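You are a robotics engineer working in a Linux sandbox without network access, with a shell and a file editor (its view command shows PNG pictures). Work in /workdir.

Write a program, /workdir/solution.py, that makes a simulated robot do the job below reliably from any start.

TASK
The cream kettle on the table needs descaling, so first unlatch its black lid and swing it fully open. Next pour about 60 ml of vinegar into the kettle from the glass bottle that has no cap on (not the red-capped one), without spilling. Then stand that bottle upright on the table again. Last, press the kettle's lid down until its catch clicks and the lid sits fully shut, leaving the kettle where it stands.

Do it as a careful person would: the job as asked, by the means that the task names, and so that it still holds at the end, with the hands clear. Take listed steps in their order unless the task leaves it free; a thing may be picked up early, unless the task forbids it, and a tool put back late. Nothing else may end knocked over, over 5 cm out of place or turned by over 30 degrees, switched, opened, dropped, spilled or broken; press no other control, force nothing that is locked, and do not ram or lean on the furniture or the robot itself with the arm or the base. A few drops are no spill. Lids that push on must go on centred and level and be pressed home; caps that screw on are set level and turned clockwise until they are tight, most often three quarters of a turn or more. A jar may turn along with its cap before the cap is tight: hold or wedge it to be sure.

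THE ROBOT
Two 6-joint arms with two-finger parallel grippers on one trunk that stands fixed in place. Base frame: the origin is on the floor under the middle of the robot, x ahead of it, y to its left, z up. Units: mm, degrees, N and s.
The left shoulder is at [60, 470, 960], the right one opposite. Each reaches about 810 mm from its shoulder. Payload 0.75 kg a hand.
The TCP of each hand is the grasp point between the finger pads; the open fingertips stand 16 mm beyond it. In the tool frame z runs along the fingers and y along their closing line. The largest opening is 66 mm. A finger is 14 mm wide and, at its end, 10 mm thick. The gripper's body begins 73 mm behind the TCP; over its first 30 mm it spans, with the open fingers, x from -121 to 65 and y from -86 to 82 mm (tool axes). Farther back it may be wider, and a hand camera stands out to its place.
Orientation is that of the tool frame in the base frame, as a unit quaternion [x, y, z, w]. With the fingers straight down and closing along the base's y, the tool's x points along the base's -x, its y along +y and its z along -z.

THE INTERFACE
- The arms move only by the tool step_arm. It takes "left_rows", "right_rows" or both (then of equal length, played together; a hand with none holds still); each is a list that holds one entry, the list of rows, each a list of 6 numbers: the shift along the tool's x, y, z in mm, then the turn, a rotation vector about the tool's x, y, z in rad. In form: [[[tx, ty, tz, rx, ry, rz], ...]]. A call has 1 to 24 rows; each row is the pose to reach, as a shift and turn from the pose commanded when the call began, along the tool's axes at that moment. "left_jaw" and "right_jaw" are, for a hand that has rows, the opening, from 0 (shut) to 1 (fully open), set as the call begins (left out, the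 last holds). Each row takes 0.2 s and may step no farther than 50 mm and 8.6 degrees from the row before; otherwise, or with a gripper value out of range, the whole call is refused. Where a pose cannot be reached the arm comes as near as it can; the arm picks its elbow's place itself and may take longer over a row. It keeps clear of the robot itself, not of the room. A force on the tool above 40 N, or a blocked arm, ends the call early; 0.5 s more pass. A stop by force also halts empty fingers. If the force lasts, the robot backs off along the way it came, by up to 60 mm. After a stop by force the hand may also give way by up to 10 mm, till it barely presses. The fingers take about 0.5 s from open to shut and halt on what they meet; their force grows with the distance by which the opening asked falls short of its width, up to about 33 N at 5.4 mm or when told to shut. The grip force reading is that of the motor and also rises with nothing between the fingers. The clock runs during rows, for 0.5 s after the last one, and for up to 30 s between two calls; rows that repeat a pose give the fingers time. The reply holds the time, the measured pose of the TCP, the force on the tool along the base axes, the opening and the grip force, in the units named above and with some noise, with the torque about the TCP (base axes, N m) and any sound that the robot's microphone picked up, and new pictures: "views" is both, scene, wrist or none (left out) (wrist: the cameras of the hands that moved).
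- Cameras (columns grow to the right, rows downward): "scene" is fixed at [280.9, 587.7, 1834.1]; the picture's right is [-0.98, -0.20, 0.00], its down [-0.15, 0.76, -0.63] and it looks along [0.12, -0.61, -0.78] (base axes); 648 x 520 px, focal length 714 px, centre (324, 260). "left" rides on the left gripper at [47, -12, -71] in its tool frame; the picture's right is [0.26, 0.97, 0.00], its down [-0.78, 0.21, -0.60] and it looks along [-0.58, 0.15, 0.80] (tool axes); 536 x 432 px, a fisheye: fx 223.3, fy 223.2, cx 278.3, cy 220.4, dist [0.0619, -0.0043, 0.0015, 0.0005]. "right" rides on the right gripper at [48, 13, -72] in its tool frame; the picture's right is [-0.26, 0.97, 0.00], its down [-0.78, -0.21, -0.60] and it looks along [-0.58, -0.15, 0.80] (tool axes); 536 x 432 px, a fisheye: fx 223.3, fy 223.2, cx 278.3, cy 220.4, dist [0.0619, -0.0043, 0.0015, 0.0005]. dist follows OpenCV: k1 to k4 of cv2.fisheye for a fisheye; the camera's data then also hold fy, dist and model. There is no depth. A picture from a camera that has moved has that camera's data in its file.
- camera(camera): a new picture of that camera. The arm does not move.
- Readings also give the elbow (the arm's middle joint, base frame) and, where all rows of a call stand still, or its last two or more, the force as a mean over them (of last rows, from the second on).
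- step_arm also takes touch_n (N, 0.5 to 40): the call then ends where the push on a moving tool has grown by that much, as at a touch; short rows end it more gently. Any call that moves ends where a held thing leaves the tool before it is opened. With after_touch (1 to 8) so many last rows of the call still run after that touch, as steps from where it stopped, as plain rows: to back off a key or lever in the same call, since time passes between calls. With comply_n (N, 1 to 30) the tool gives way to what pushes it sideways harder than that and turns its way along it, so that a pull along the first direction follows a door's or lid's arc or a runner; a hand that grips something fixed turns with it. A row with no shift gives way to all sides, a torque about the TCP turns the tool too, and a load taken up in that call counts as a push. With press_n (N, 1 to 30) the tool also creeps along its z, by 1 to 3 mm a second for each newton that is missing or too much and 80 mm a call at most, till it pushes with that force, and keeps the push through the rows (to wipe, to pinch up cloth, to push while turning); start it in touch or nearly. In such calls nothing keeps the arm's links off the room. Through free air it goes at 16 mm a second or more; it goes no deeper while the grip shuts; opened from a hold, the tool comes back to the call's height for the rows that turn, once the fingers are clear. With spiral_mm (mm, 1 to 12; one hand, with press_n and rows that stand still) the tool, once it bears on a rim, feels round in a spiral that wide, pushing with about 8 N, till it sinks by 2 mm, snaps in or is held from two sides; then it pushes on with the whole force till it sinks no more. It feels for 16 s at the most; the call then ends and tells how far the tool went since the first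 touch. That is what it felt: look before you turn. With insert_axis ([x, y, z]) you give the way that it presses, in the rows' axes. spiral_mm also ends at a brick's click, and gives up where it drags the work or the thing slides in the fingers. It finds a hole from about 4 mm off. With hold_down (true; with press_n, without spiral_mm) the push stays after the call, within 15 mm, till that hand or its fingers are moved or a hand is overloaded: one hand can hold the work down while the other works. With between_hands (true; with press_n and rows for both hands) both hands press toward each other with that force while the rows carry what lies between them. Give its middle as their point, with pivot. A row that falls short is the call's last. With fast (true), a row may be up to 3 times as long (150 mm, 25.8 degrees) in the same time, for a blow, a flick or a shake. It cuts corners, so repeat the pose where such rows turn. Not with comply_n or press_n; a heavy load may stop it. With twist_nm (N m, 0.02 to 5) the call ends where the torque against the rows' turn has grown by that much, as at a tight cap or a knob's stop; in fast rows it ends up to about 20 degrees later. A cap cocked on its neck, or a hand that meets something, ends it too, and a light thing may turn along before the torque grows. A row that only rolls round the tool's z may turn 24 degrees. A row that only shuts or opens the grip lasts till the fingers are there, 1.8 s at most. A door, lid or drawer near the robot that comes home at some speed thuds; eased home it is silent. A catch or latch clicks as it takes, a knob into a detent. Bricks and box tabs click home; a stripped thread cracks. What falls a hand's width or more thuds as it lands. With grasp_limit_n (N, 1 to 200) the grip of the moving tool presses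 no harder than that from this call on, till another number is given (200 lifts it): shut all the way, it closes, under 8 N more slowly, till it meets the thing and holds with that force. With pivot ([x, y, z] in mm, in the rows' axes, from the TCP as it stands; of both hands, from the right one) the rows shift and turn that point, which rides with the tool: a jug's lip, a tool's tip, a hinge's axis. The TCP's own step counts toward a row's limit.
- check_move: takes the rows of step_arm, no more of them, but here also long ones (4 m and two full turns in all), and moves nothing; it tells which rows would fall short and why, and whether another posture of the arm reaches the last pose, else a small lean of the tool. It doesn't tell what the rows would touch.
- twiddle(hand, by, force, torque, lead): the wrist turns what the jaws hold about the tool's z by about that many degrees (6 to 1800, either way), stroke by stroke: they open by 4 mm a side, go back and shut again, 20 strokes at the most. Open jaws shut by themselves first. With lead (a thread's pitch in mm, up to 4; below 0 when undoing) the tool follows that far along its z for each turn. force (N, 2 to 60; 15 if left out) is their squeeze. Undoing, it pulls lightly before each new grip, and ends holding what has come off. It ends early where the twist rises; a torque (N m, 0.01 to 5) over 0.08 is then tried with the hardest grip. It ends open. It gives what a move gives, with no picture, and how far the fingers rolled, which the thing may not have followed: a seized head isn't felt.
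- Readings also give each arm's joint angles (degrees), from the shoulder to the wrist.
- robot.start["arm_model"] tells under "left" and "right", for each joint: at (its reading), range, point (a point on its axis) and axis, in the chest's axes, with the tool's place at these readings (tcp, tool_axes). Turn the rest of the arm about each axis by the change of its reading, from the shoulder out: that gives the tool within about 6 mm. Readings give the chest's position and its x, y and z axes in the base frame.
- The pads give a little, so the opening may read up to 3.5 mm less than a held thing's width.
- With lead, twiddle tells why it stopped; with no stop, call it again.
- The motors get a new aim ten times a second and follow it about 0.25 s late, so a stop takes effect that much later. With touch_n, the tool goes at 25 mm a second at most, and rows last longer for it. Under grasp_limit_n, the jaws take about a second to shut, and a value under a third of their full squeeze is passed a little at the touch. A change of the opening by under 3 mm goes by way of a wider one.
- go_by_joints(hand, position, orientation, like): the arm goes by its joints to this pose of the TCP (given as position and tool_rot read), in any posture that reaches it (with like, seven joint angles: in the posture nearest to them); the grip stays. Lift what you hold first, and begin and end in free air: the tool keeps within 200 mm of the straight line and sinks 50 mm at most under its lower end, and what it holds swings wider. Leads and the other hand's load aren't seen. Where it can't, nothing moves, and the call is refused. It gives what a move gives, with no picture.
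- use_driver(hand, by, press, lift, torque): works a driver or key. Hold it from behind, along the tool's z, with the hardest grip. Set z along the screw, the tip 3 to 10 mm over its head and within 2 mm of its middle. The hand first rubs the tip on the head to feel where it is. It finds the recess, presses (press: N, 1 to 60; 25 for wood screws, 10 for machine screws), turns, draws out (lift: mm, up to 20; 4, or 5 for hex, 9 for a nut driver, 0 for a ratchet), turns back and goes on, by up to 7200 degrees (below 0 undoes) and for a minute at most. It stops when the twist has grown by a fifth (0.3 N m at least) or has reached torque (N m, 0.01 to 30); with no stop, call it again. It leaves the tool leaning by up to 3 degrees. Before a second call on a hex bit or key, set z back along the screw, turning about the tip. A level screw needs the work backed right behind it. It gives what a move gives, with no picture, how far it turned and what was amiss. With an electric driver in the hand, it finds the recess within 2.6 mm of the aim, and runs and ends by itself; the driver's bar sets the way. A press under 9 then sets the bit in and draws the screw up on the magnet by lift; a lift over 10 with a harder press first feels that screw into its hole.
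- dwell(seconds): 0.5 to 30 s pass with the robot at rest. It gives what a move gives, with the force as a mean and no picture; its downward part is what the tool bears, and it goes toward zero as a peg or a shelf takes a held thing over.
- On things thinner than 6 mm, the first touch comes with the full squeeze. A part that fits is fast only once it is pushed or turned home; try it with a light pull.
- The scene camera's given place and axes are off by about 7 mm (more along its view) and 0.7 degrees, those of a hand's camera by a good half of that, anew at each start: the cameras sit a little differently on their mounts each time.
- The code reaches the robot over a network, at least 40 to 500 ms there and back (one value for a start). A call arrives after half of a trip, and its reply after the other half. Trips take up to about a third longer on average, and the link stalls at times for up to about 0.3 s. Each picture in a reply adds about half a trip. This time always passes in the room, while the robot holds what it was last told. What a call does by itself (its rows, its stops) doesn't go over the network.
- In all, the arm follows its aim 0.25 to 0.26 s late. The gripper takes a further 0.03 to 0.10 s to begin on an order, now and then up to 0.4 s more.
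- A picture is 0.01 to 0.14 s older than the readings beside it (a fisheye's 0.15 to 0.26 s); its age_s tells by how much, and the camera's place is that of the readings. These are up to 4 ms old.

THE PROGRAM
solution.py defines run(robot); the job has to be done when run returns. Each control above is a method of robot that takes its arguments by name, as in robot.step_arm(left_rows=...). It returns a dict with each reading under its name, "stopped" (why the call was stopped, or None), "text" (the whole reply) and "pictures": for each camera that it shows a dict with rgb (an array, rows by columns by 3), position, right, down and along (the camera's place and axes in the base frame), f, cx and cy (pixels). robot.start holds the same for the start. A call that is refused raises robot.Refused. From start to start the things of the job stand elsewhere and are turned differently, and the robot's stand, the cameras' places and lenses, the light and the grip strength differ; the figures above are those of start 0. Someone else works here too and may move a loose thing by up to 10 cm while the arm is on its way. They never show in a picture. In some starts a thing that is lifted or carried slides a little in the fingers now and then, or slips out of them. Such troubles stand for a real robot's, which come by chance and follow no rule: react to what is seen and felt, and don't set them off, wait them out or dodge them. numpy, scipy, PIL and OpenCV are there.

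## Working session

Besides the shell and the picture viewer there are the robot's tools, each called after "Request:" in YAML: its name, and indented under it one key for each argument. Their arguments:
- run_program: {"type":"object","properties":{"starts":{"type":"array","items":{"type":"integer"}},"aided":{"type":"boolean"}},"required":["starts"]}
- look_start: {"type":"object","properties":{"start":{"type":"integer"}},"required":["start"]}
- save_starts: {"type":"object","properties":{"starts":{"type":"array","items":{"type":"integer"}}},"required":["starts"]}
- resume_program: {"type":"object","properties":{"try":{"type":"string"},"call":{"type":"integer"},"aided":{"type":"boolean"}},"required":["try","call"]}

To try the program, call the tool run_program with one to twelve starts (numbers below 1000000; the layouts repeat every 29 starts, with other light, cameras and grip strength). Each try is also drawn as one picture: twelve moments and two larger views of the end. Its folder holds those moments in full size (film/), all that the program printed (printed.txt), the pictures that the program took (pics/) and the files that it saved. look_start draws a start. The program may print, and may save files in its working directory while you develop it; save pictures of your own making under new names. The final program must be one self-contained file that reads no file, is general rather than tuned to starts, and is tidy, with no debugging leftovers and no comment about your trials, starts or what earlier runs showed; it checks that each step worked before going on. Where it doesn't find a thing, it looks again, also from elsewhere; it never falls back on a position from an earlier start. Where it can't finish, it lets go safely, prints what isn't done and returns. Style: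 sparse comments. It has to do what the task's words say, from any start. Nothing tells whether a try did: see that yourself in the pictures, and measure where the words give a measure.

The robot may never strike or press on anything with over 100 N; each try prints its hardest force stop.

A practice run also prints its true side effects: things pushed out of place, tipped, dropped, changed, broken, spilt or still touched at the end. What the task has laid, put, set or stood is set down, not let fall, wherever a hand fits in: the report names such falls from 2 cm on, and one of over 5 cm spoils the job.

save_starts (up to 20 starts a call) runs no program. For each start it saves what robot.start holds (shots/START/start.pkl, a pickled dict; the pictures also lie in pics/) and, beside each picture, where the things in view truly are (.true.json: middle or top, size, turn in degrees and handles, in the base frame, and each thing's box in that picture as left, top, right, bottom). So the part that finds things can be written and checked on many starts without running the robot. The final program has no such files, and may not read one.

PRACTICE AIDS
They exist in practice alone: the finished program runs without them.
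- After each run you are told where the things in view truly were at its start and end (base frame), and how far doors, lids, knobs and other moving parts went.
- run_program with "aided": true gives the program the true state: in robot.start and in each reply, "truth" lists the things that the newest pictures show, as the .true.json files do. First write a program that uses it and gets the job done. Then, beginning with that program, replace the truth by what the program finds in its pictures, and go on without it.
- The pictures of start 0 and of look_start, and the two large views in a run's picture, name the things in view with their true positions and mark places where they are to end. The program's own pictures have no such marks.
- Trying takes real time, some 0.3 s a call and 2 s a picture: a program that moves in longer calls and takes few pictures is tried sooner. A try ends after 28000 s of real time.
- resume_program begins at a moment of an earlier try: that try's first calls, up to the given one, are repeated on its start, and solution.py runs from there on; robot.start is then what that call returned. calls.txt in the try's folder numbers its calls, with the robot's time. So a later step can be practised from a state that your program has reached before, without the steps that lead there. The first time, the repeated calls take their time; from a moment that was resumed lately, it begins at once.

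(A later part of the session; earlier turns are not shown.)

```bash
cd /workdir; cat src/h_job.py
```

```text
# ---- The job ----

WANTED_ML, ML_PER_MM = 60.0, math.pi * Bottle.bore ** 2 / 1000
ML_PER_DEGREE, FIRST_TILT = 15.0, 84.3
NEAR = np.array([4, 4, 4, 1.5, 1.5, 1.5, 0, 0, 0])


def need(plan, what):
    if not plan:
        raise Trouble('cannot reach ' + what)
    return plan


def slide(before, after):
    """The slide and turn between the flat pads that lead from one pose in the hand to another."""
    D = after @ inv(before)
    return np.r_[D[:3, 3], np.degrees(rotvec(D[:3, :3]))] * [1, 0, 1, 0, 1, 0]


class Job:
    def __init__(self, robot):
        self.robot, self.arms = robot, {side: Arm(robot, side) for side in SHOULDER}
        self.world = World({side: arm.lens for side, arm in self.arms.items()})
        self.kettle, self.bottle = self.world.kettle, self.world.bottle
        self.located = self.opened = self.gauged = self.shut = self.parked = self.upset = False
        self.standing, self.full, self.poured, self.pours, self.tilt = True, None, 0.0, 0, None
        self.pour_plan = self.gauge_plan = self.aimed = self.watched = self.busy = None
        self.stood = self.unladen = self.gripped = None
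        self.way_back, self.doubted, self.poor_views, self.poor_grasps, self.poor_pours = [], [], [], [], []

    def other(self, arm):
        return self.arms['left' if arm.side == 'right' else 'right']

    def others(self, arm):
        return self.world.whole_arm(self.other(arm).side, self.other(arm).q)

    def go(self, arm, q, **options):
        for last_try in (False, True):
            try:
                if options or np.abs(q - arm.q).max() > 2:
                    arm.run(timed(route(self.world, arm.side, arm.q, q, self.others(arm))), **options)
                return
            except Astray:
                if last_try:
                    raise

    def park(self):
        for arm in sorted(self.arms.values(), key=lambda arm: -arm.at[2, 3]):
            if arm.side != self.world.holder:
                self.go(arm, arm.home)

    # Looking

    def scene(self):
        return View(self.robot.camera(camera='scene')['pictures']['scene'])

    def views(self):
        """Pictures of the table, from more and more places."""
        yield self.scene()
        for x, y, z, azimuth, dip in ((300, 330, 1240, 35, 65), (330, 130, 1220, 50, 55), (200, 200, 1220, 10, 55)):
            for arm in self.arms.values():
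                sign = 1 if arm.side == 'left' else -1
                if not self.world.holder or arm.side != self.world.holder and y > 300:
                    self.go(arm, postures(arm.side, pose(tool_axes(-sign * azimuth, dip), [x, sign * y, z]))[0])
                    yield arm.look()
                    self.go(arm, arm.home)
            yield self.scene()

    def locate(self):
        missing = [self.kettle] + [self.bottle] * (not self.world.holder)
        for view in self.views():
            for thing in missing[:]:
                if thing is self.kettle:
                    fit = find_kettle(view, thing.setting)
                    if merit(fit) < SURE or thing.seen[0, 3] < 1000:
                        fit = max(fit, find_kettle(view, OPEN - thing.setting), key=merit)
                else:
                    fit = find_bottle(view, thing.setting)
                    if merit(fit) < SURE:
                        fit = max(fit, *(find_bottle(view, thing.setting - less) for less in (9, 18, 27)), key=merit)
                show(fit, 'locate')
                if merit(fit) > SURE:
                    thing.place, thing.setting = fit.place, fit.setting0
                    missing.remove(thing)
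            if not missing:
                self.located, self.standing = True, not self.world.holder
                return self.park()
        raise Trouble('cannot find the ' + missing[0].shape.name)

    def unseen(self, arm, what):
        self.poor_views.append(arm.at[:3, 3])
        if what.startswith('vinegar'):
            self.gauge_plan = None
        else:
            self.pour_plan = None
        return Trouble('the %s hand cannot see the %s' % (arm.side, what))

    def sight(self, arm, thing):
        """The first look from a new posture. The thing may have been moved since it was last seen."""
        view, is_kettle = arm.look(), thing is self.kettle
        fit = Fit(view, thing.shape, thing.place, thing.setting, HAND_ERROR + [14, 14, 1.5 * is_kettle, 0]).search()
        show(fit, 'sight')
        if fit.merit < SURE:
            find = find_kettle if is_kettle else find_bottle
            fit = max(fit, find(view, thing.setting, thing.place[:2, 3] + [[-135], [135]]), key=merit)
            show(fit, 'wide')
        if is_kettle:
            other = Fit(view, Kettle, fit.place, OPEN - thing.setting, fit.spread, [*fit.x[:6], 0, 0, 0, 0])
            fit = max(fit, other.refine(), key=merit)
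        if fit.merit < LIKELY:
            raise self.unseen(arm, thing.shape.name)
        thing.place, thing.seen = fit.place, view.body @ fit.held
        if abs(fit.setting - thing.setting) > 40:
            thing.setting = OPEN - thing.setting
            raise Trouble('the lid is not as it was left')
        return fit

    def track(self, arm, thing, slack=1.0):
        """Look again at a thing that this hand has just seen."""
        view = arm.look()
        fit = Fit(view, thing.shape, thing.seen, thing.setting, [*NEAR * slack, 0]).search()
        show(fit, 'track')
        if fit.merit < LEAST:
            raise Trouble('lost sight of the ' + thing.shape.name)
        thing.seen = view.body @ fit.held

    def close_in(self, arm, thing, target, stops):
        """Approach along the fingers, looking at each stop; target gives the pose so far short of the thing."""
        self.busy = arm
        for back in stops:
            arm.move(target(back), 10 if back < 30 else 20, within=1.5 if back < 30 else 3)
            self.track(arm, thing)
        if gap(arm.at, target(0))[0] > 2:
            arm.move(target(0), 8, within=2)

    def back_off(self, arm, opening, mm):
        arm.grip(opening)
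        for step in (35, mm - 35):
            arm.move(leaned(arm.side, arm.at @ shift(0, 0, -step)), 12)
        self.busy = None

    # The lid

    def take_knob(self):
        """One hand takes the knob while the other watches the kettle."""
        world, kettle = self.world, self.kettle
        for _ in range(4):
            cost, (side, how, qs) = need(plan_lid(world, kettle.setting, self.poor_grasps), 'the knob')
            trace('lid plan', cost, side, how)
            arm, before = self.arms[side], kettle.place
            watcher = self.other(arm)
            self.park()
            watch = plan_lid_watch(world, side, watcher.side, qs, self.poor_views)
            self.poor_grasps.append(forward(side, qs[0])[0][:3, 3])
            self.go(watcher, need(watch, 'a view of the lid')[1])
            self.go(arm, qs[0], opening=KNOB_OPENING)
            self.sight(watcher, kettle)
            self.watched = kettle.seen
            self.sight(arm, kettle)
            plan = plan_lid(world, kettle.setting, [], [(side, how)])
            if plan and plan[0] < cost + 8 and gap(before, kettle.place)[0] < 45:
                break
        else:
            raise Trouble('no steady way to the knob')
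        grasp = knob_grasp(*how)
        self.close_in(arm, kettle, lambda back: at_knob(side, kettle.seen, grasp, kettle.setting, back), (45, 22, 0))
        arm.grip(0, KNOB_GRIP)
        if not 17 < arm.opening < 28:
            raise Trouble('missed the knob')
        return arm, grasp

    def watch_lid(self, watcher, *lids):
        """The kettle and the angle of its lid, as the watching hand sees them now."""
        view = watcher.look()
        view = view.about(self.watched @ shift(0, 0, 80), view.body @ view.mount)
        fit = max((Fit(view, Kettle, self.watched, lid, [3, 3, 2, 1, 1, 2.5, 0, 0, 0, 4]).search() for lid in lids), key=merit)
        show(fit, 'watch')
        if fit.merit < LIKELY:
            raise self.unseen(watcher, 'lid')
        self.watched = view.body @ fit.held
        return fit.setting

    def swing(self, arm, grasp, end):
        """Carry the knob round the hinge. The arm's readings drift on the way; the watching hand sets them right."""
        kettle, start, stood = self.kettle, self.kettle.setting, self.watched
        knob = lid_frame(start) @ shift(*KNOB)
        K = shift(*(kettle.seen @ knob - kettle.place @ knob)[:3, 3]) @ kettle.place
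        offset = inv(at_knob(arm.side, K, grasp, start)) @ arm.at
        asked = start
        for stop in [*np.linspace(start, end, math.ceil(abs(end - start) / 12) + 1)[1:], end, end, end]:
            lids = np.linspace(asked, stop, math.ceil(abs(stop - asked) / 2) + 2)[1:]
            arm.glide([leaned(arm.side, at_knob(arm.side, K, grasp, lid) @ offset) for lid in lids])
            asked, meant = stop, min(stop, OPEN)
            kettle.setting = self.watch_lid(self.other(arm), meant)
            miss = apply(inv(stood) @ self.watched @ lid_frame(kettle.setting), KNOB) - apply(lid_frame(meant), KNOB)
            trace('swung', round(stop), 'seen', round(kettle.setting, 1), 'miss', miss.round(1), arm.opening, truth('kettle lid').get('now'), [truth('kettle').get(k) for k in ('centre', 'yaw', 'tilt')])
            if arm.opening < 12 or abs(kettle.setting - meant) > 20:
                raise Trouble('the lid does not follow the hand')
            if stop == end and abs(kettle.setting - meant) < 3:
                break
            K = shift(*K[:3, :3] @ miss * -0.8) @ K

    def let_go_of_knob(self, arm):
        """Returns the lid's angle as seen afterwards."""
        self.back_off(arm, KNOB_OPENING, 70)
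        lid = self.watch_lid(self.other(arm), 0.0, OPEN)
        self.kettle.setting, self.located = OPEN * (lid > 40), False
        return lid

    def open_lid(self):
        arm, grasp = self.take_knob()
        self.swing(arm, grasp, SWING)
        arm.heard = ''
        if self.let_go_of_knob(arm) < OPEN - 8 or 'click' in arm.heard:
            raise Trouble('the lid did not stay open')
        self.opened, self.poor_grasps = True, []
        self.park()

    def shut_lid(self):
        arm, grasp = self.take_knob()
        arm.heard, was_open = '', self.kettle.setting > 40
        self.swing(arm, grasp, 0.0)
        rest = arm.aim
        with contextlib.suppress(Overload):
            for depth in range(1, 13 if was_open else 7):
                clicked = 'click' in arm.heard
                arm.send([shift(0, 0, -3 * depth) @ rest] * 2)
                trace('press', depth, arm.at[:3, 3].round(1), arm.force, truth('kettle lid').get('now'))
                if clicked and depth >= 3:
                    break
        arm.send([arm.aim] * 2 + line(arm.aim, rest, 8), KNOB_OPENING)
        if self.let_go_of_knob(arm) > 3 or was_open and 'click' not in arm.heard:
            raise Trouble('the catch did not take')
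        self.shut = True

    # The bottle

    def take_bottle(self):
        world, bottle = self.world, self.bottle
        for _ in range(4):
            side = 'right' if plan_pick(world, 'right') else 'left'
            arm, before = self.arms[side], bottle.place
            azimuth, q = need(plan_pick(world, side), 'the bottle')[1]
            above = plan_overlook(world, side, azimuth, q, self.others(arm), self.poor_views)
            self.go(arm, need(above, 'a view of the bottle')[1], opening=66)
            if capped(self.sight(arm, bottle)):
                raise Trouble('that bottle has a cap on')
            if gap(before, bottle.place)[0] < 45:
                break
        azimuth, q = need(plan_pick(world, side), 'the bottle')[1]
        self.go(arm, q)
        self.track(arm, bottle, slack=1.7)
        self.close_in(arm, bottle, lambda back: at_bottle(bottle.seen, azimuth, back), (60, 30, 0))
        arm.grip(0)
        if not 52 < arm.opening < 62:
            raise Trouble('missed the bottle')
        world.load, world.holder = self.load_seen(arm, inv(arm.at) @ bottle.seen), side
        self.stood, self.unladen, self.gripped = arm.at @ world.load, (arm.trim.copy(), arm.q), (world.load, arm.opening)
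        self.gauge_plan = self.aimed = self.busy = None
        self.standing = False
        arm.trim += [0, -0.6, 0, 0, -0.3, 0]
        arm.move(shift(0, 0, 70) @ arm.at, 8)
        self.slid(arm)

    def load_seen(self, arm, load):
        view = arm.look()
        for _ in range(2):
            fit = Fit(view, Bottle, view.body @ load, -1, [6, 1, 3, 1, 3, 1, 0, 0, 0, 0]).search(tries=3000)
            load = fit.held if fit.merit > LIKELY else load
        show(fit, 'load')
        return load

    def slid(self, arm):
        """See whether the bottle has slid in the fingers, and allow for it."""
        if arm.opening < 20:
            raise Trouble('the bottle has left the fingers')
        change = slide(self.world.load, self.load_seen(arm, self.world.load))
        trace('slid', change.round(1), 'in all', slide(self.gripped[0], self.world.load).round(1), arm.opening)
        if np.linalg.norm(change / [5, 1, 3, 1, 2.5, 1]) > 1:
            self.world.load, self.gauge_plan = nudge(change) @ self.world.load, None
            return True

    def barely_held(self):
        return self.arms[self.world.holder].opening < self.gripped[1] - 3

    def needs_new_grip(self):
        return self.barely_held() or self.gauged and np.any(np.abs(slide(self.gripped[0], self.world.load))[::2] > [15, 10, 10])

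    def gauge(self):
        """Hold the bottle upright before the other hand's camera, and read how much has left it."""
        world, arm = self.world, self.arms[self.world.holder]
        watcher = self.other(arm)
        for _ in range(3):
            self.gauge_plan = self.gauge_plan or plan_gauge(world, arm.side, watcher.side, self.poor_views)
            holding, watching = need(self.gauge_plan, 'a view of the vinegar')[1]
            self.go(arm, holding)
            if not self.slid(arm):
                break
        self.go(watcher, watching)
        view, B = watcher.look(), arm.at @ world.load
        view = view.about(B @ shift(0, 0, 90), view.body @ view.mount)
        fit = Fit(view, Bottle, B, -1, [12, 12, 12, 3, 3, 0, 0, 0, 0, 0]).search()
        level = vinegar_level(fit)
        show(fit, 'gauge', level)
        if fit.merit < SURE or level is None:
            raise self.unseen(watcher, 'vinegar')
        last = self.full - self.poured / ML_PER_MM if self.full else FULL
        if not -3 < last - level < (32 if self.full else 3) and not any(abs(level - other) < 2.5 for other in self.doubted):
            self.doubted.append(level)
            raise self.unseen(watcher, 'vinegar for sure')
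        self.full, self.bottle.setting, self.gauged, self.doubted = self.full or level, level, True, []
        self.poured = (self.full - level) * ML_PER_MM
        trace('GAUGED %.1f mm, %.1f ml after tilt' % (level, self.poured), self.tilt)

    def take_aim(self, arm, watcher):
        """The other hand sees the bottle and the kettle together, which tells where the kettle is for this arm."""
        view, K, B = watcher.look(), self.kettle.place, arm.at @ self.world.load
        kettle = Fit(view, Kettle, self.watched, OPEN, [*NEAR, 0]).search()
        expected = K @ inv(self.aimed) @ B
        view = view.about(expected @ shift(0, 0, 120), K @ inv(kettle.in_camera(kettle.x)))
        bottle = Fit(view, Bottle, expected, -1, [9, 9, 9, 2.5, 2.5, 0, 0, 0, 0, 0]).search()
        show(kettle, 'aim')
        show(bottle, 'aim')
        if min(kettle.merit, bottle.merit) < LIKELY:
            raise self.unseen(watcher, 'bottle over the kettle')
        trace('AIM tilt', round(math.degrees(math.acos(min(1, (inv(K) @ view.body @ bottle.held)[2, 2]))), 1), 'true', true_tilt())
        return B @ inv(view.body @ bottle.held) @ K

    def get_ready_to_pour(self, arm, watcher):
        """Post the other hand, see that the kettle is where the plan has it, and bring the bottle beside it."""
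        world, kettle = self.world, self.kettle
        for _ in range(4):
            if not self.pour_plan or self.pour_plan[0] is not arm:
                how, qs = need(plan_pour(world, arm.side, arm.q, self.poor_pours), 'the kettle with the bottle')[1]
                watch = plan_watch(world, arm.side, watcher.side, how, qs, self.poor_views)
                self.pour_plan = arm, how, qs[0], need(watch, 'a view of the kettle')[1], kettle.place
                self.aimed = self.tilt = None
                trace('pour plan', how, qs[0].round(), watch[0])
            _, how, q, watching, planned = self.pour_plan
            self.go(watcher, watching)
            place, seen = kettle.place, self.watched
            self.sight(watcher, kettle)
            self.watched = kettle.seen
            if self.aimed is not None and gap(seen, kettle.seen)[0] < 7:
                kettle.place = place
                break
            self.aimed = None
            if gap(planned, kettle.place)[0] < 20:
                break
            self.pour_plan = None
        else:
            raise Trouble('the kettle does not stay put')
        try:
            self.go(arm, q)
        except Trouble:
            self.poor_pours.append(q)
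            self.pour_plan = None
            raise
        return how

    def next_tilt(self, fresh):
        """A fresh aim may be some degrees off, so its first tilt errs on the dry side."""
        if self.tilt is None:
            return FIRST_TILT
        tilt = self.tilt + 0.87 * (WANTED_ML + 1 - self.poured) / ML_PER_DEGREE
        return max(FIRST_TILT, tilt - 1.3) if fresh else tilt

    def pour(self):
        """Tip the bottle a little farther than last time, and let it run till it stops."""
        world, arm = self.world, self.arms[self.world.holder]
        watcher = self.other(arm)
        how, fresh = self.get_ready_to_pour(arm, watcher), self.aimed is None
        if fresh:
            self.aimed = self.kettle.place

        def tip(start, end, step):
            tilts = np.linspace(start, end, math.ceil(abs(end - start) / step) + 1)[1:]
            arm.glide([pouring(self.aimed, world.load, how, tilt) for tilt in tilts])
            self.way_back.append(arm.q)
            return math.degrees(math.acos(min(1, (inv(self.aimed) @ arm.at @ world.load)[2, 2])))

        def aim():
            self.slid(arm)
            seen, lip = self.take_aim(arm, watcher), arm.at @ world.load @ shift(0, 0, 183)
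            miss = (lip - self.aimed @ inv(seen) @ lip)[:3, 3]
            trace('aim moves', miss.round(1), round(gap(seen, self.aimed)[1], 1))
            # Once pouring has begun the angles stay as they are, for each dose builds on the last one's tilt.
            self.aimed = seen if fresh else shift(*miss * np.clip(np.linalg.norm(miss) / 6 - 1, 0, 1)) @ self.aimed

        if fresh:
            aim()
        arm.move(pouring(self.aimed, world.load, how, 0), 10)
        self.way_back = [arm.q]
        tip(0, 30, 5)
        tip(30, 55, 5)
        aim()
        tip(55, 72, 3)
        tip(72, 77, 2)
        aim()
        tip(76, 77, 1)
        goal, asked = self.next_tilt(fresh), 77
        self.gauged, self.pours = False, self.pours + 1
        for more in (-2, -1, -0.6, -0.3, 0, 0.2, 0.4):
            self.tilt, asked = tip(asked, goal + more, 0.5), goal + more
            trace('tilting', round(asked, 2), round(self.tilt, 2), quiet=False)
            if self.tilt > goal - 0.2:
                break
        trace('POURING', round(goal, 2), 'read', round(self.tilt, 2), 'true', true_tilt())
        self.robot.dwell(seconds=5)
        tip(asked, 74, 2)
        tip(74, 0, 5)
        self.way_back = []

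    def stand_bottle(self):
        """Bring the bottle back to where it stood, and lower it till the hand no longer follows."""
        world, arm = self.world, self.arms[self.world.holder]
        trim, q = self.unladen
        self.park()
        self.slid(arm)
        height = 65 if self.barely_held() else 20
        above = postures(arm.side, shift(0, 0, height + 40) @ self.stood @ inv(world.load))
        self.go(arm, nearest(need(above, 'the place of the bottle'), q))
        self.slid(arm)
        down = self.stood @ inv(world.load)
        arm.move(shift(0, 0, height + 12) @ down, 10, within=3)
        arm.move(shift(0, 0, height) @ down, 4)
        for asked in range(height - 3, -36, -3):
            arm.glide([shift(0, 0, asked) @ down], learn=0)
            reached = arm.at[2, 3] - down[2, 3]
            if reached - asked > 6 + min(max(0, reached - 4) / 2, 7):
                break
        else:
            raise Trouble('the bottle does not come to stand')
        trace('set down', asked, (arm.at - down)[:3, 3].round(1), arm.force, truth('vinegar bottle'))
        self.bottle.seen, self.busy, world.holder, arm.trim = arm.at @ world.load, arm, None, trim
        self.back_off(arm, 66, 90)
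        self.track(arm, self.bottle, slack=1.5)
        self.standing, self.located = True, False
        self.park()

    # The whole

    def enough(self):
        return self.gauged and self.poured > WANTED_ML - 6

    def recover(self):
        """Right the bottle or let go, and clear the view."""
        world, way, self.way_back = self.world, self.way_back[::-1], []
        self.located = False
        if world.holder:
            self.arms[world.holder].read(self.robot.dwell(seconds=1))
        if world.holder and self.arms[world.holder].opening < 20:
            self.busy, world.holder = self.arms[world.holder], None
        elif way:
            arm = self.arms[world.holder]
            start = np.abs(np.array(way) - arm.q).max(1).argmin()
            arm.run(timed([arm.q] + way[start + 1:] + way[-1:], 0.6))
        if self.busy:
            arm, self.busy = self.busy, None
            self.back_off(arm, 66, 80)
        self.kettle.setting = OPEN * (self.kettle.setting > 75)
        self.park()
        self.upset = False

    def leave(self):
        self.park()
        self.parked = True

    def next_step(self):
        if self.upset:
            return self.recover
        if self.shut or self.pours >= 9 and not self.enough():
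            return None
        if not self.located:
            return self.locate
        if not self.world.holder:
            return self.shut_lid if self.enough() else self.open_lid if self.kettle.setting < 40 else self.take_bottle
        if self.enough() or self.kettle.setting < 40 or self.needs_new_grip():
            return self.stand_bottle
        return self.pour if self.gauged else self.gauge

    def last_step(self):
        if self.upset:
            return self.recover
        return self.stand_bottle if self.world.holder else None if self.parked else self.leave

    def work(self, choose, patience):
        while patience and choose():
            try:
                trace('STEP', choose().__name__)
                choose()()
            except Trouble as trouble:
                print('Trouble:', trouble)
                self.upset, patience = True, patience - 1

    def undone(self):
        checks = {'opening the lid': self.opened or self.pours, 'pouring (%.0f ml measured)' % self.poured: self.enough(),
                  'standing the bottle': self.standing, 'shutting the lid': self.shut, 'clearing the hands': self.parked}
        return [what for what, done in checks.items() if not done]


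def run(robot):
    job = Job(robot)
    job.work(job.next_step, 8)
    job.work(job.last_step, 4)
    undone = job.undone()
    print('Not done: ' + ', '.join(undone) if undone else 'Done; poured about %.0f ml.' % job.poured)
```

```bash
cd /workdir; cat src/b_vision.py src/d_find.py
```

```text
# ---- Fitting outlines to pictures ----

STEP, ANY, DARK, LIGHT = range(4)
KIND, WEIGHT = 12, 13


def edges(P, along, bright=UP, kind=STEP, weight=1.0):
    """Outline rows: place, tangent, way to the brighter side, motion with the shape's setting, kind, weight."""
    rest = [np.broadcast_to(v, (len(P), n)) for v, n in ((along, 3), (bright, 3), (0, 3), (kind, 1), (weight, 1))]
    return np.hstack([P, *rest])


def moved(T, E):
    return np.hstack([apply(T, E[:, :3]), (E[:, 3:12].reshape(-1, 3) @ T[:3, :3].T).reshape(-1, 9), E[:, 12:]])


def flanks(profile, n, eye, **kw):
    """Both sides of a surface of revolution, given as (z, r) pairs, as seen from the eye."""
    zr, t = spaced(profile, n)
    z, r, nr, nz = zr[:, 0], zr[:, 1], t[:, 0], -t[:, 1]
    c = (r - nz * (eye[2] - z) / np.maximum(nr, 1e-6)) / max(math.hypot(eye[0], eye[1]), 1e-6)
    parts = []
    for s in (-1, 1):
        a = math.atan2(eye[1], eye[0]) + s * np.arccos(np.clip(c, -1, 1))
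        out = np.column_stack([np.cos(a), np.sin(a), 0 * a])
        P, N = out * r[:, None] + UP * z[:, None], out * nr[:, None] + UP * nz[:, None]
        E = edges(P, norm(np.cross(N, eye - P)), N, **kw)
        E[:, WEIGHT] *= np.abs(c) < 0.98
        parts.append(E)
    return np.vstack(parts)


def tube(centres, along, radius, eye, **kw):
    to_eye = eye - centres
    flat = to_eye - along * np.sum(to_eye * along, 1, keepdims=True)
    k = np.minimum(radius / np.linalg.norm(flat, axis=1, keepdims=True), 0.99)
    parts = []
    for s in (-1, 1):
        N = s * norm(np.cross(along, to_eye)) * np.sqrt(1 - k * k) + norm(flat) * k
        E = edges(centres + radius * N, along, N, **kw)
        E[:, WEIGHT] *= np.linalg.norm(flat, axis=1) > 0.3 * np.linalg.norm(to_eye, axis=1)
        parts.append(E)
    return np.vstack(parts)


def sample(image, uv):
    uv = uv.astype(np.float32)
    return cv2.remap(image, uv[..., 0], uv[..., 1], cv2.INTER_LINEAR, borderMode=cv2.BORDER_REPLICATE)


def clearness(response, level, contrast):
    c = np.maximum(response, 0) / ((level + 30) * contrast)
    return c * c / (1 + c * c)


class View:
    """One picture and its lens. The camera sits at body @ mount; body is the hand, or the scene camera itself."""

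    def __init__(self, pic, body=None, mount=np.eye(4)):
        self.rgb = np.asarray(pic['rgb'])[..., :3].astype(np.float32)
        self.smooth = cv2.GaussianBlur(self.rgb, (0, 0), 0.6)
        self.f, self.c = np.array([pic['f'], pic.get('fy', pic['f'])]), np.array([pic['cx'], pic['cy']])
        self.dist = pic['dist'] if pic.get('model') == 'fisheye' else None
        if body is None:
            axes = np.column_stack([pic['right'], pic['down'], pic['along']])
            body = pose(Rotation.from_matrix(axes).as_matrix(), pic['position'])
        self.body, self.mount, self.maps = body, mount, {}
        self.usable = np.zeros(self.rgb.shape[:2], np.uint8)
        self.usable[4:-4, 4:-4] = 1

    def about(self, body, camera):
        """The same picture, with the camera at that pose and its errors reckoned about another body."""
        view = copy.copy(self)
        view.body, view.mount = body, inv(body) @ camera
        return view

    def pixels(self, P):
        """Pixels of points given in the camera's frame."""
        if self.dist is None:
            return P[..., :2] / np.maximum(P[..., 2:], 1.0) * self.f + self.c
        r = np.maximum(np.hypot(P[..., 0], P[..., 1]), 1e-9)
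        t, k = np.arctan2(r, P[..., 2]), self.dist
        bent = t * (1 + t * t * (k[0] + t * t * (k[1] + t * t * (k[2] + t * t * k[3]))))
        return P[..., :2] * (bent / r)[..., None] * self.f + self.c

    def indices(self, uv):
        h, w = self.usable.shape
        return np.clip(uv[..., 1] + 0.5, 0, h - 1).astype(int), np.clip(uv[..., 0] + 0.5, 0, w - 1).astype(int)

    def shows(self, uv):
        return self.usable[self.indices(uv)] > 0

    def project(self, E):
        """Pixels and unit normals (to the brighter side) of an outline given in the camera's frame."""
        uv = self.pixels(E[:, :3])
        t = norm(self.pixels(E[:, :3] + 0.5 * E[:, 3:6]) - uv)
        n = np.column_stack([t[:, 1], -t[:, 0]])
        side = np.sum((self.pixels(E[:, :3] + 0.5 * E[:, 6:9]) - uv) * n, 1)
        return uv, n * np.where(side < 0, -1, 1)[:, None]

    def nearest_edges(self, E, reach, contrast):
        """For each outline point: where the likeliest edge lies along its normal, and how clear it is."""
        uv, n = self.project(E)
        s = np.arange(-reach - 2, reach + 2.1, 0.5)
        across, t = uv[:, None] + s[:, None] * n[:, None], np.column_stack([-n[:, 1], n[:, 0]])
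        p = sum(sample(self.smooth, across + k * t[:, None]) for k in (-1.5, 0, 1.5)) / 3
        odd, even = p[:, 5:-1] - p[:, 1:-5], 1.6 * (p[:, 3:-3] - (p[:, :-6] + p[:, 6:]) / 2)
        raw = np.choose(E[:, KIND, None].astype(int),
                        [odd.mean(2), np.sqrt((odd ** 2 + even ** 2).mean(2)), -even.mean(2), even.mean(2)])
        a, b, c = raw[:, :-2], raw[:, 1:-1], raw[:, 2:]
        where = s[4:-4] + 0.25 * np.clip((a - c) / np.minimum(a - 2 * b + c, -1e-6), -1, 1)
        clear = clearness(b, p[:, 4:-4].mean(2), contrast) * ((b >= a) & (b > c))
        k, rows = (clear * np.exp(-1.5 * (where / reach) ** 2)).argmax(1), np.arange(len(E))
        return uv + where[rows, k, None] * n, n, clear[rows, k]

    def edge_maps(self, contrast, slack):
        """How clear an edge of each kind and of each of 16 directions lies within slack pixels."""
        if (contrast, slack) not in self.maps:
            g = cv2.GaussianBlur(self.rgb.mean(2), (0, 0), 1.0)
            gx, gy, gxx, gxy, gyy = (cv2.Sobel(g, -1, *d) / 4 for d in ((1, 0), (0, 1), (2, 0), (1, 1), (0, 2)))
            maps = np.zeros((4, 16) + g.shape, np.uint8)
            disc = cv2.getStructuringElement(cv2.MORPH_ELLIPSE, (2 * slack + 1,) * 2)
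            for k in range(8):
                c, s = math.cos(k * math.pi / 8), math.sin(k * math.pi / 8)
                odd, aside = 1.3 * (gx * c + gy * s), 1.3 * np.abs(gy * c - gx * s)
                bend = 3 * (gxx * c * c + 2 * gxy * c * s + gyy * s * s)
                even = np.abs(bend) - np.abs(3 * (gxx + gyy) - bend)
                either = np.maximum(np.abs(odd) - aside, even)
                for kind, slots, response in ((STEP, [k], odd - aside), (STEP, [k + 8], -odd - aside),
                                              (ANY, [k, k + 8], either), (DARK, [k, k + 8], even * (bend > 0)),
                                              (LIGHT, [k, k + 8], even * (bend < 0))):
                    clear = (255 * clearness(response, g, contrast)).astype(np.uint8)
                    maps[kind, slots] = cv2.blur(cv2.dilate(clear, disc), (3, 3))
            self.maps[contrast, slack] = maps
        return self.maps[contrast, slack]

    def merits(self, E, P, contrast, slack):
        """How well the outline E matches when its points are put at each of the placings P."""
        n = self.project(E)[1]
        slot = np.round(np.arctan2(n[:, 1], n[:, 0]) * 8 / math.pi).astype(int) % 16
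        at = self.indices(self.pixels(P))
        w = self.usable[at] * E[:, WEIGHT]
        found = self.edge_maps(contrast, slack)[(E[:, KIND].astype(int), slot) + at] / 255
        return (found * w).sum(-1) / (0.6 * w.sum(-1) + 0.4 * E[:, WEIGHT].sum() + 1e-6)


class Fit:
    """A shape placed in a view. The unknowns: the error of the camera's body (6), the shape's slide and
    turn on the table (3) and its setting (1); spread says how far each may be off."""

    def __init__(self, view, shape, place, setting, spread, x=(0,) * 10):
        self.view, self.shape, self.start, self.setting0 = view, shape, place, setting
        self.spread, self.x = np.maximum(spread, 1e-3), np.array(x, float)

    def placed(self, x):
        T = self.start @ pose(turn(UP, x[8]))
        T[:2, 3] += x[6:8]
        return T

    def in_body(self, x):
        return inv(self.view.body @ nudge(x)) @ self.placed(x)

    def in_camera(self, x):
        return inv(self.view.mount) @ self.in_body(x)

    place = property(lambda self: self.placed(self.x))
    held = property(lambda self: self.in_body(self.x))
    setting = property(lambda self: self.setting0 + self.x[9])

    def outline(self):
        T = self.in_camera(self.x)
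        E = self.shape.outline(inv(T)[:3, 3], self.setting)
        return E[E[:, WEIGHT] > 0]

    def refine(self, reaches=(8, 6, 4, 3, 3)):
        view = self.view
        for reach in reaches:
            E, x0 = self.outline(), self.x.copy()
            seen = moved(self.in_camera(x0), E)
            weight = E[:, WEIGHT] * view.shows(view.pixels(seen[:, :3]))
            target, n, clear = view.nearest_edges(seen, reach, self.shape.contrast)

            def misses(x):
                P = apply(self.in_camera(x), E[:, :3] + (x[9] - x0[9]) * E[:, 9:12])
                return np.sum((view.pixels(P) - target) * n, 1)

            r = misses(x0)
            J = np.column_stack([(misses(x0 + 0.01 * d) - r) / 0.01 for d in np.eye(10)])
            dx, prior = np.zeros(10), (0.6 + reach / 4) ** 2 / self.spread ** 2
            for scale in (reach / 2, reach / 3, reach / 4, reach / 5, reach / 5):
                w = weight * clear / (1 + ((r + J @ dx) / scale) ** 2)
                H = J.T @ (J * w[:, None]) + np.diag(prior)
                dx = -np.linalg.solve(H, J.T @ (w * r) + prior * x0)
            self.x = x0 + dx
        self.support = weight @ (clear * np.exp(-0.5 * (r + J @ dx) ** 2))
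        self.share = self.support / (weight.sum() + 5)
        self.merit = self.support / (0.6 * weight.sum() + 0.4 * E[:, WEIGHT].sum() + 5) \
            - 0.002 * np.sum((self.x / self.spread) ** 2)
        self.covariance = np.linalg.inv(H) * (0.6 + reach / 4) ** 2
        return self

    def search(self, keep=4, tries=6000):
        """Draw placings within the spread, then refine the likeliest of them."""
        E, T = self.outline(), self.in_camera(self.x)
        seen = moved(T, E)
        J = np.stack([(apply(self.in_camera(self.x + 0.01 * d), E[:, :3] + 0.01 * d[9] * E[:, 9:12]) - seen[:, :3]) * 100
                      for d in np.eye(10)])
        rng = np.random.default_rng(0)
        xs = rng.normal(size=(tries, 10)) * self.spread * 1.2
        seeds = np.zeros((1, 10))
        for slack, count, narrow in ((5, 40, 0.25), (3, 4 * keep, 0)):
            xs = np.vstack([xs, seeds])
            P = (seen[:, :3] + np.tensordot(xs, J, 1)).astype(np.float32)
            merit = self.view.merits(seen, P, self.shape.contrast, slack) - 0.002 * np.sum((xs / self.spread) ** 2, 1)
            seeds = xs[np.argsort(-merit)[:count]]
            xs = (seeds + rng.normal(size=(tries // 2 // count, count, 10)) * self.spread * narrow).reshape(-1, 10)
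        chosen = []
        for x in seeds:
            uv = self.view.pixels(seen[:, :3] + np.tensordot(x, J, 1))
            if len(chosen) < keep and all(np.abs(uv - other).mean() > 2.5 for _, other in chosen):
                chosen.append((x, uv))
        fits = [Fit(self.view, self.shape, self.start, self.setting0, self.spread, self.x + x).refine((12, 8, 6, 4, 3, 3))
                for x in [x for x, _ in chosen] + [0]]
        return max(fits, key=lambda fit: fit.merit)


def scan(view, shape, setting, low, high, height, step, slack, keep, yaw=0.0):
    """The likeliest places for a shape that stands at that height anywhere between two corners."""
    camera = inv(view.body @ view.mount)
    span = np.arange(-45, 45, step) + step / 2
    offsets = np.stack(np.meshgrid(span, span, [0]), -1).reshape(-1, 3)
    places, merits = [], []
    for x in np.arange(low[0] + 45, high[0] + 45, 90):
        for y in np.arange(low[1] + 45, high[1] + 45, 90):
            T = camera @ pose(turn(UP, yaw), [x, y, height])
            if view.shows(view.pixels(apply(T, [[0, 0, 0], [0, 0, 100], [0, 0, 200]]))).any():
                E = shape.outline(inv(T)[:3, 3], setting)
                E = moved(T, E[E[:, WEIGHT] > 0])
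                merits += list(view.merits(E, E[:, :3] + (offsets @ camera[:3, :3].T)[:, None], shape.contrast, slack))
                places += list(offsets + [x, y, height])
    places, merits, best = np.array(places), np.array(merits), []
    while len(best) < keep and len(merits) and merits.max() > 0:
        best.append((places[merits.argmax()], merits.max()))
        merits[np.linalg.norm(places - best[-1][0], axis=1) < 25] = 0
    return best


# ---- Finding the things anywhere on the table ----

REGION = np.array([[200.0, -540.0], [740.0, 450.0]])
SCENE_ERROR, HAND_ERROR = [5, 5, 9, 0.5, 0.5, 0.5], [8, 8, 8, 3, 3, 3]
LEAST, LIKELY, SURE = 0.15, 0.25, 0.33
FULL = 82.0


def merit(fit):
    return fit.merit if fit else -1.0


def body_error(view):
    return SCENE_ERROR if view.dist is None else HAND_ERROR


def find_kettle(view, lid=0.0, region=REGION):
    fits = []
    for p, _ in scan(view, Kettle, lid, *region, TABLE, 7.5, 4, 3):
        turns = [(scan(view, Kettle, lid, p - 45, p + 44, TABLE, 4.5, 3, 1, yaw), yaw) for yaw in range(0, 360, 15)]
        for _, place, yaw in sorted([(-best[0][1], tuple(best[0][0]), yaw) for best, yaw in turns if best])[:2]:
            fits.append(Fit(view, Kettle, pose(turn(UP, yaw), place), lid, body_error(view) + [15, 15, 10, 0]).refine())
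    best = max(fits, key=merit, default=None)
    return best and Fit(view, Kettle, best.place, lid, body_error(view) + [4, 4, 6, 0]).search()


def capped(fit):
    top = np.vstack([circle(r, z, 6)[0] for r in (4, 10) for z in (172, 180)])
    uv = fit.view.pixels(apply(fit.in_camera(fit.x), top))
    rgb = sample(fit.view.smooth, uv[None])[0][fit.view.shows(uv)]
    return np.sum(rgb[:, 0] > 1.5 * rgb[:, 1:].max(1) + 10) > 5


def find_bottle(view, level=FULL, region=REGION):
    fits = [Fit(view, Bottle, pose(p=p), level, body_error(view) + [8, 8, 0, 3]).refine((4, 3, 3, 2, 2))
            for p, _ in scan(view, Bottle, level, *region, TABLE, 3, 2, 8)]
    return max((fit for fit in fits if not capped(fit)), key=merit, default=None)


def vinegar_level(fit):
    """The height of the vinegar, from the rim of its blue-tinted surface; None where that is unclear."""
    view, T, levels = fit.view, fit.in_camera(fit.x), np.arange(25, 100, 0.5)
    rgb, near = cv2.GaussianBlur(view.rgb, (0, 0), 0.8) + 12, bearing(inv(T)[:3, 3])
    arcs = [circle(Bottle.bore, 0, 15, a - 45, a + 45)[0] + levels[:, None, None] * UP for a in (near, near + 180)]
    blue = np.array([sample(np.log(rgb[..., 1:].mean(2) / rgb[..., 0]), view.pixels(apply(T, arc))) for arc in arcs])
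    top = np.percentile(blue, 95)
    label = np.median(blue[0, (levels > 42) & (levels < 78)], 0) < top - 0.15
    front, back = np.clip(blue, top - 0.09, top)
    steps = ((front[10:] - front[:-10]) * ~label + back[:-10] - back[10:]).mean(1)
    peak = np.abs(np.arange(len(steps)) - steps.argmax()) < 14
    trace('level steps', steps.max().round(3), steps[~peak].max().round(3), label.mean().round(2))
    if steps.max() > max(0.035, 1.5 * steps[~peak].max()):
        return np.average(levels[5:-5], weights=np.maximum(steps - 0.6 * steps.max(), 0) * peak)
```

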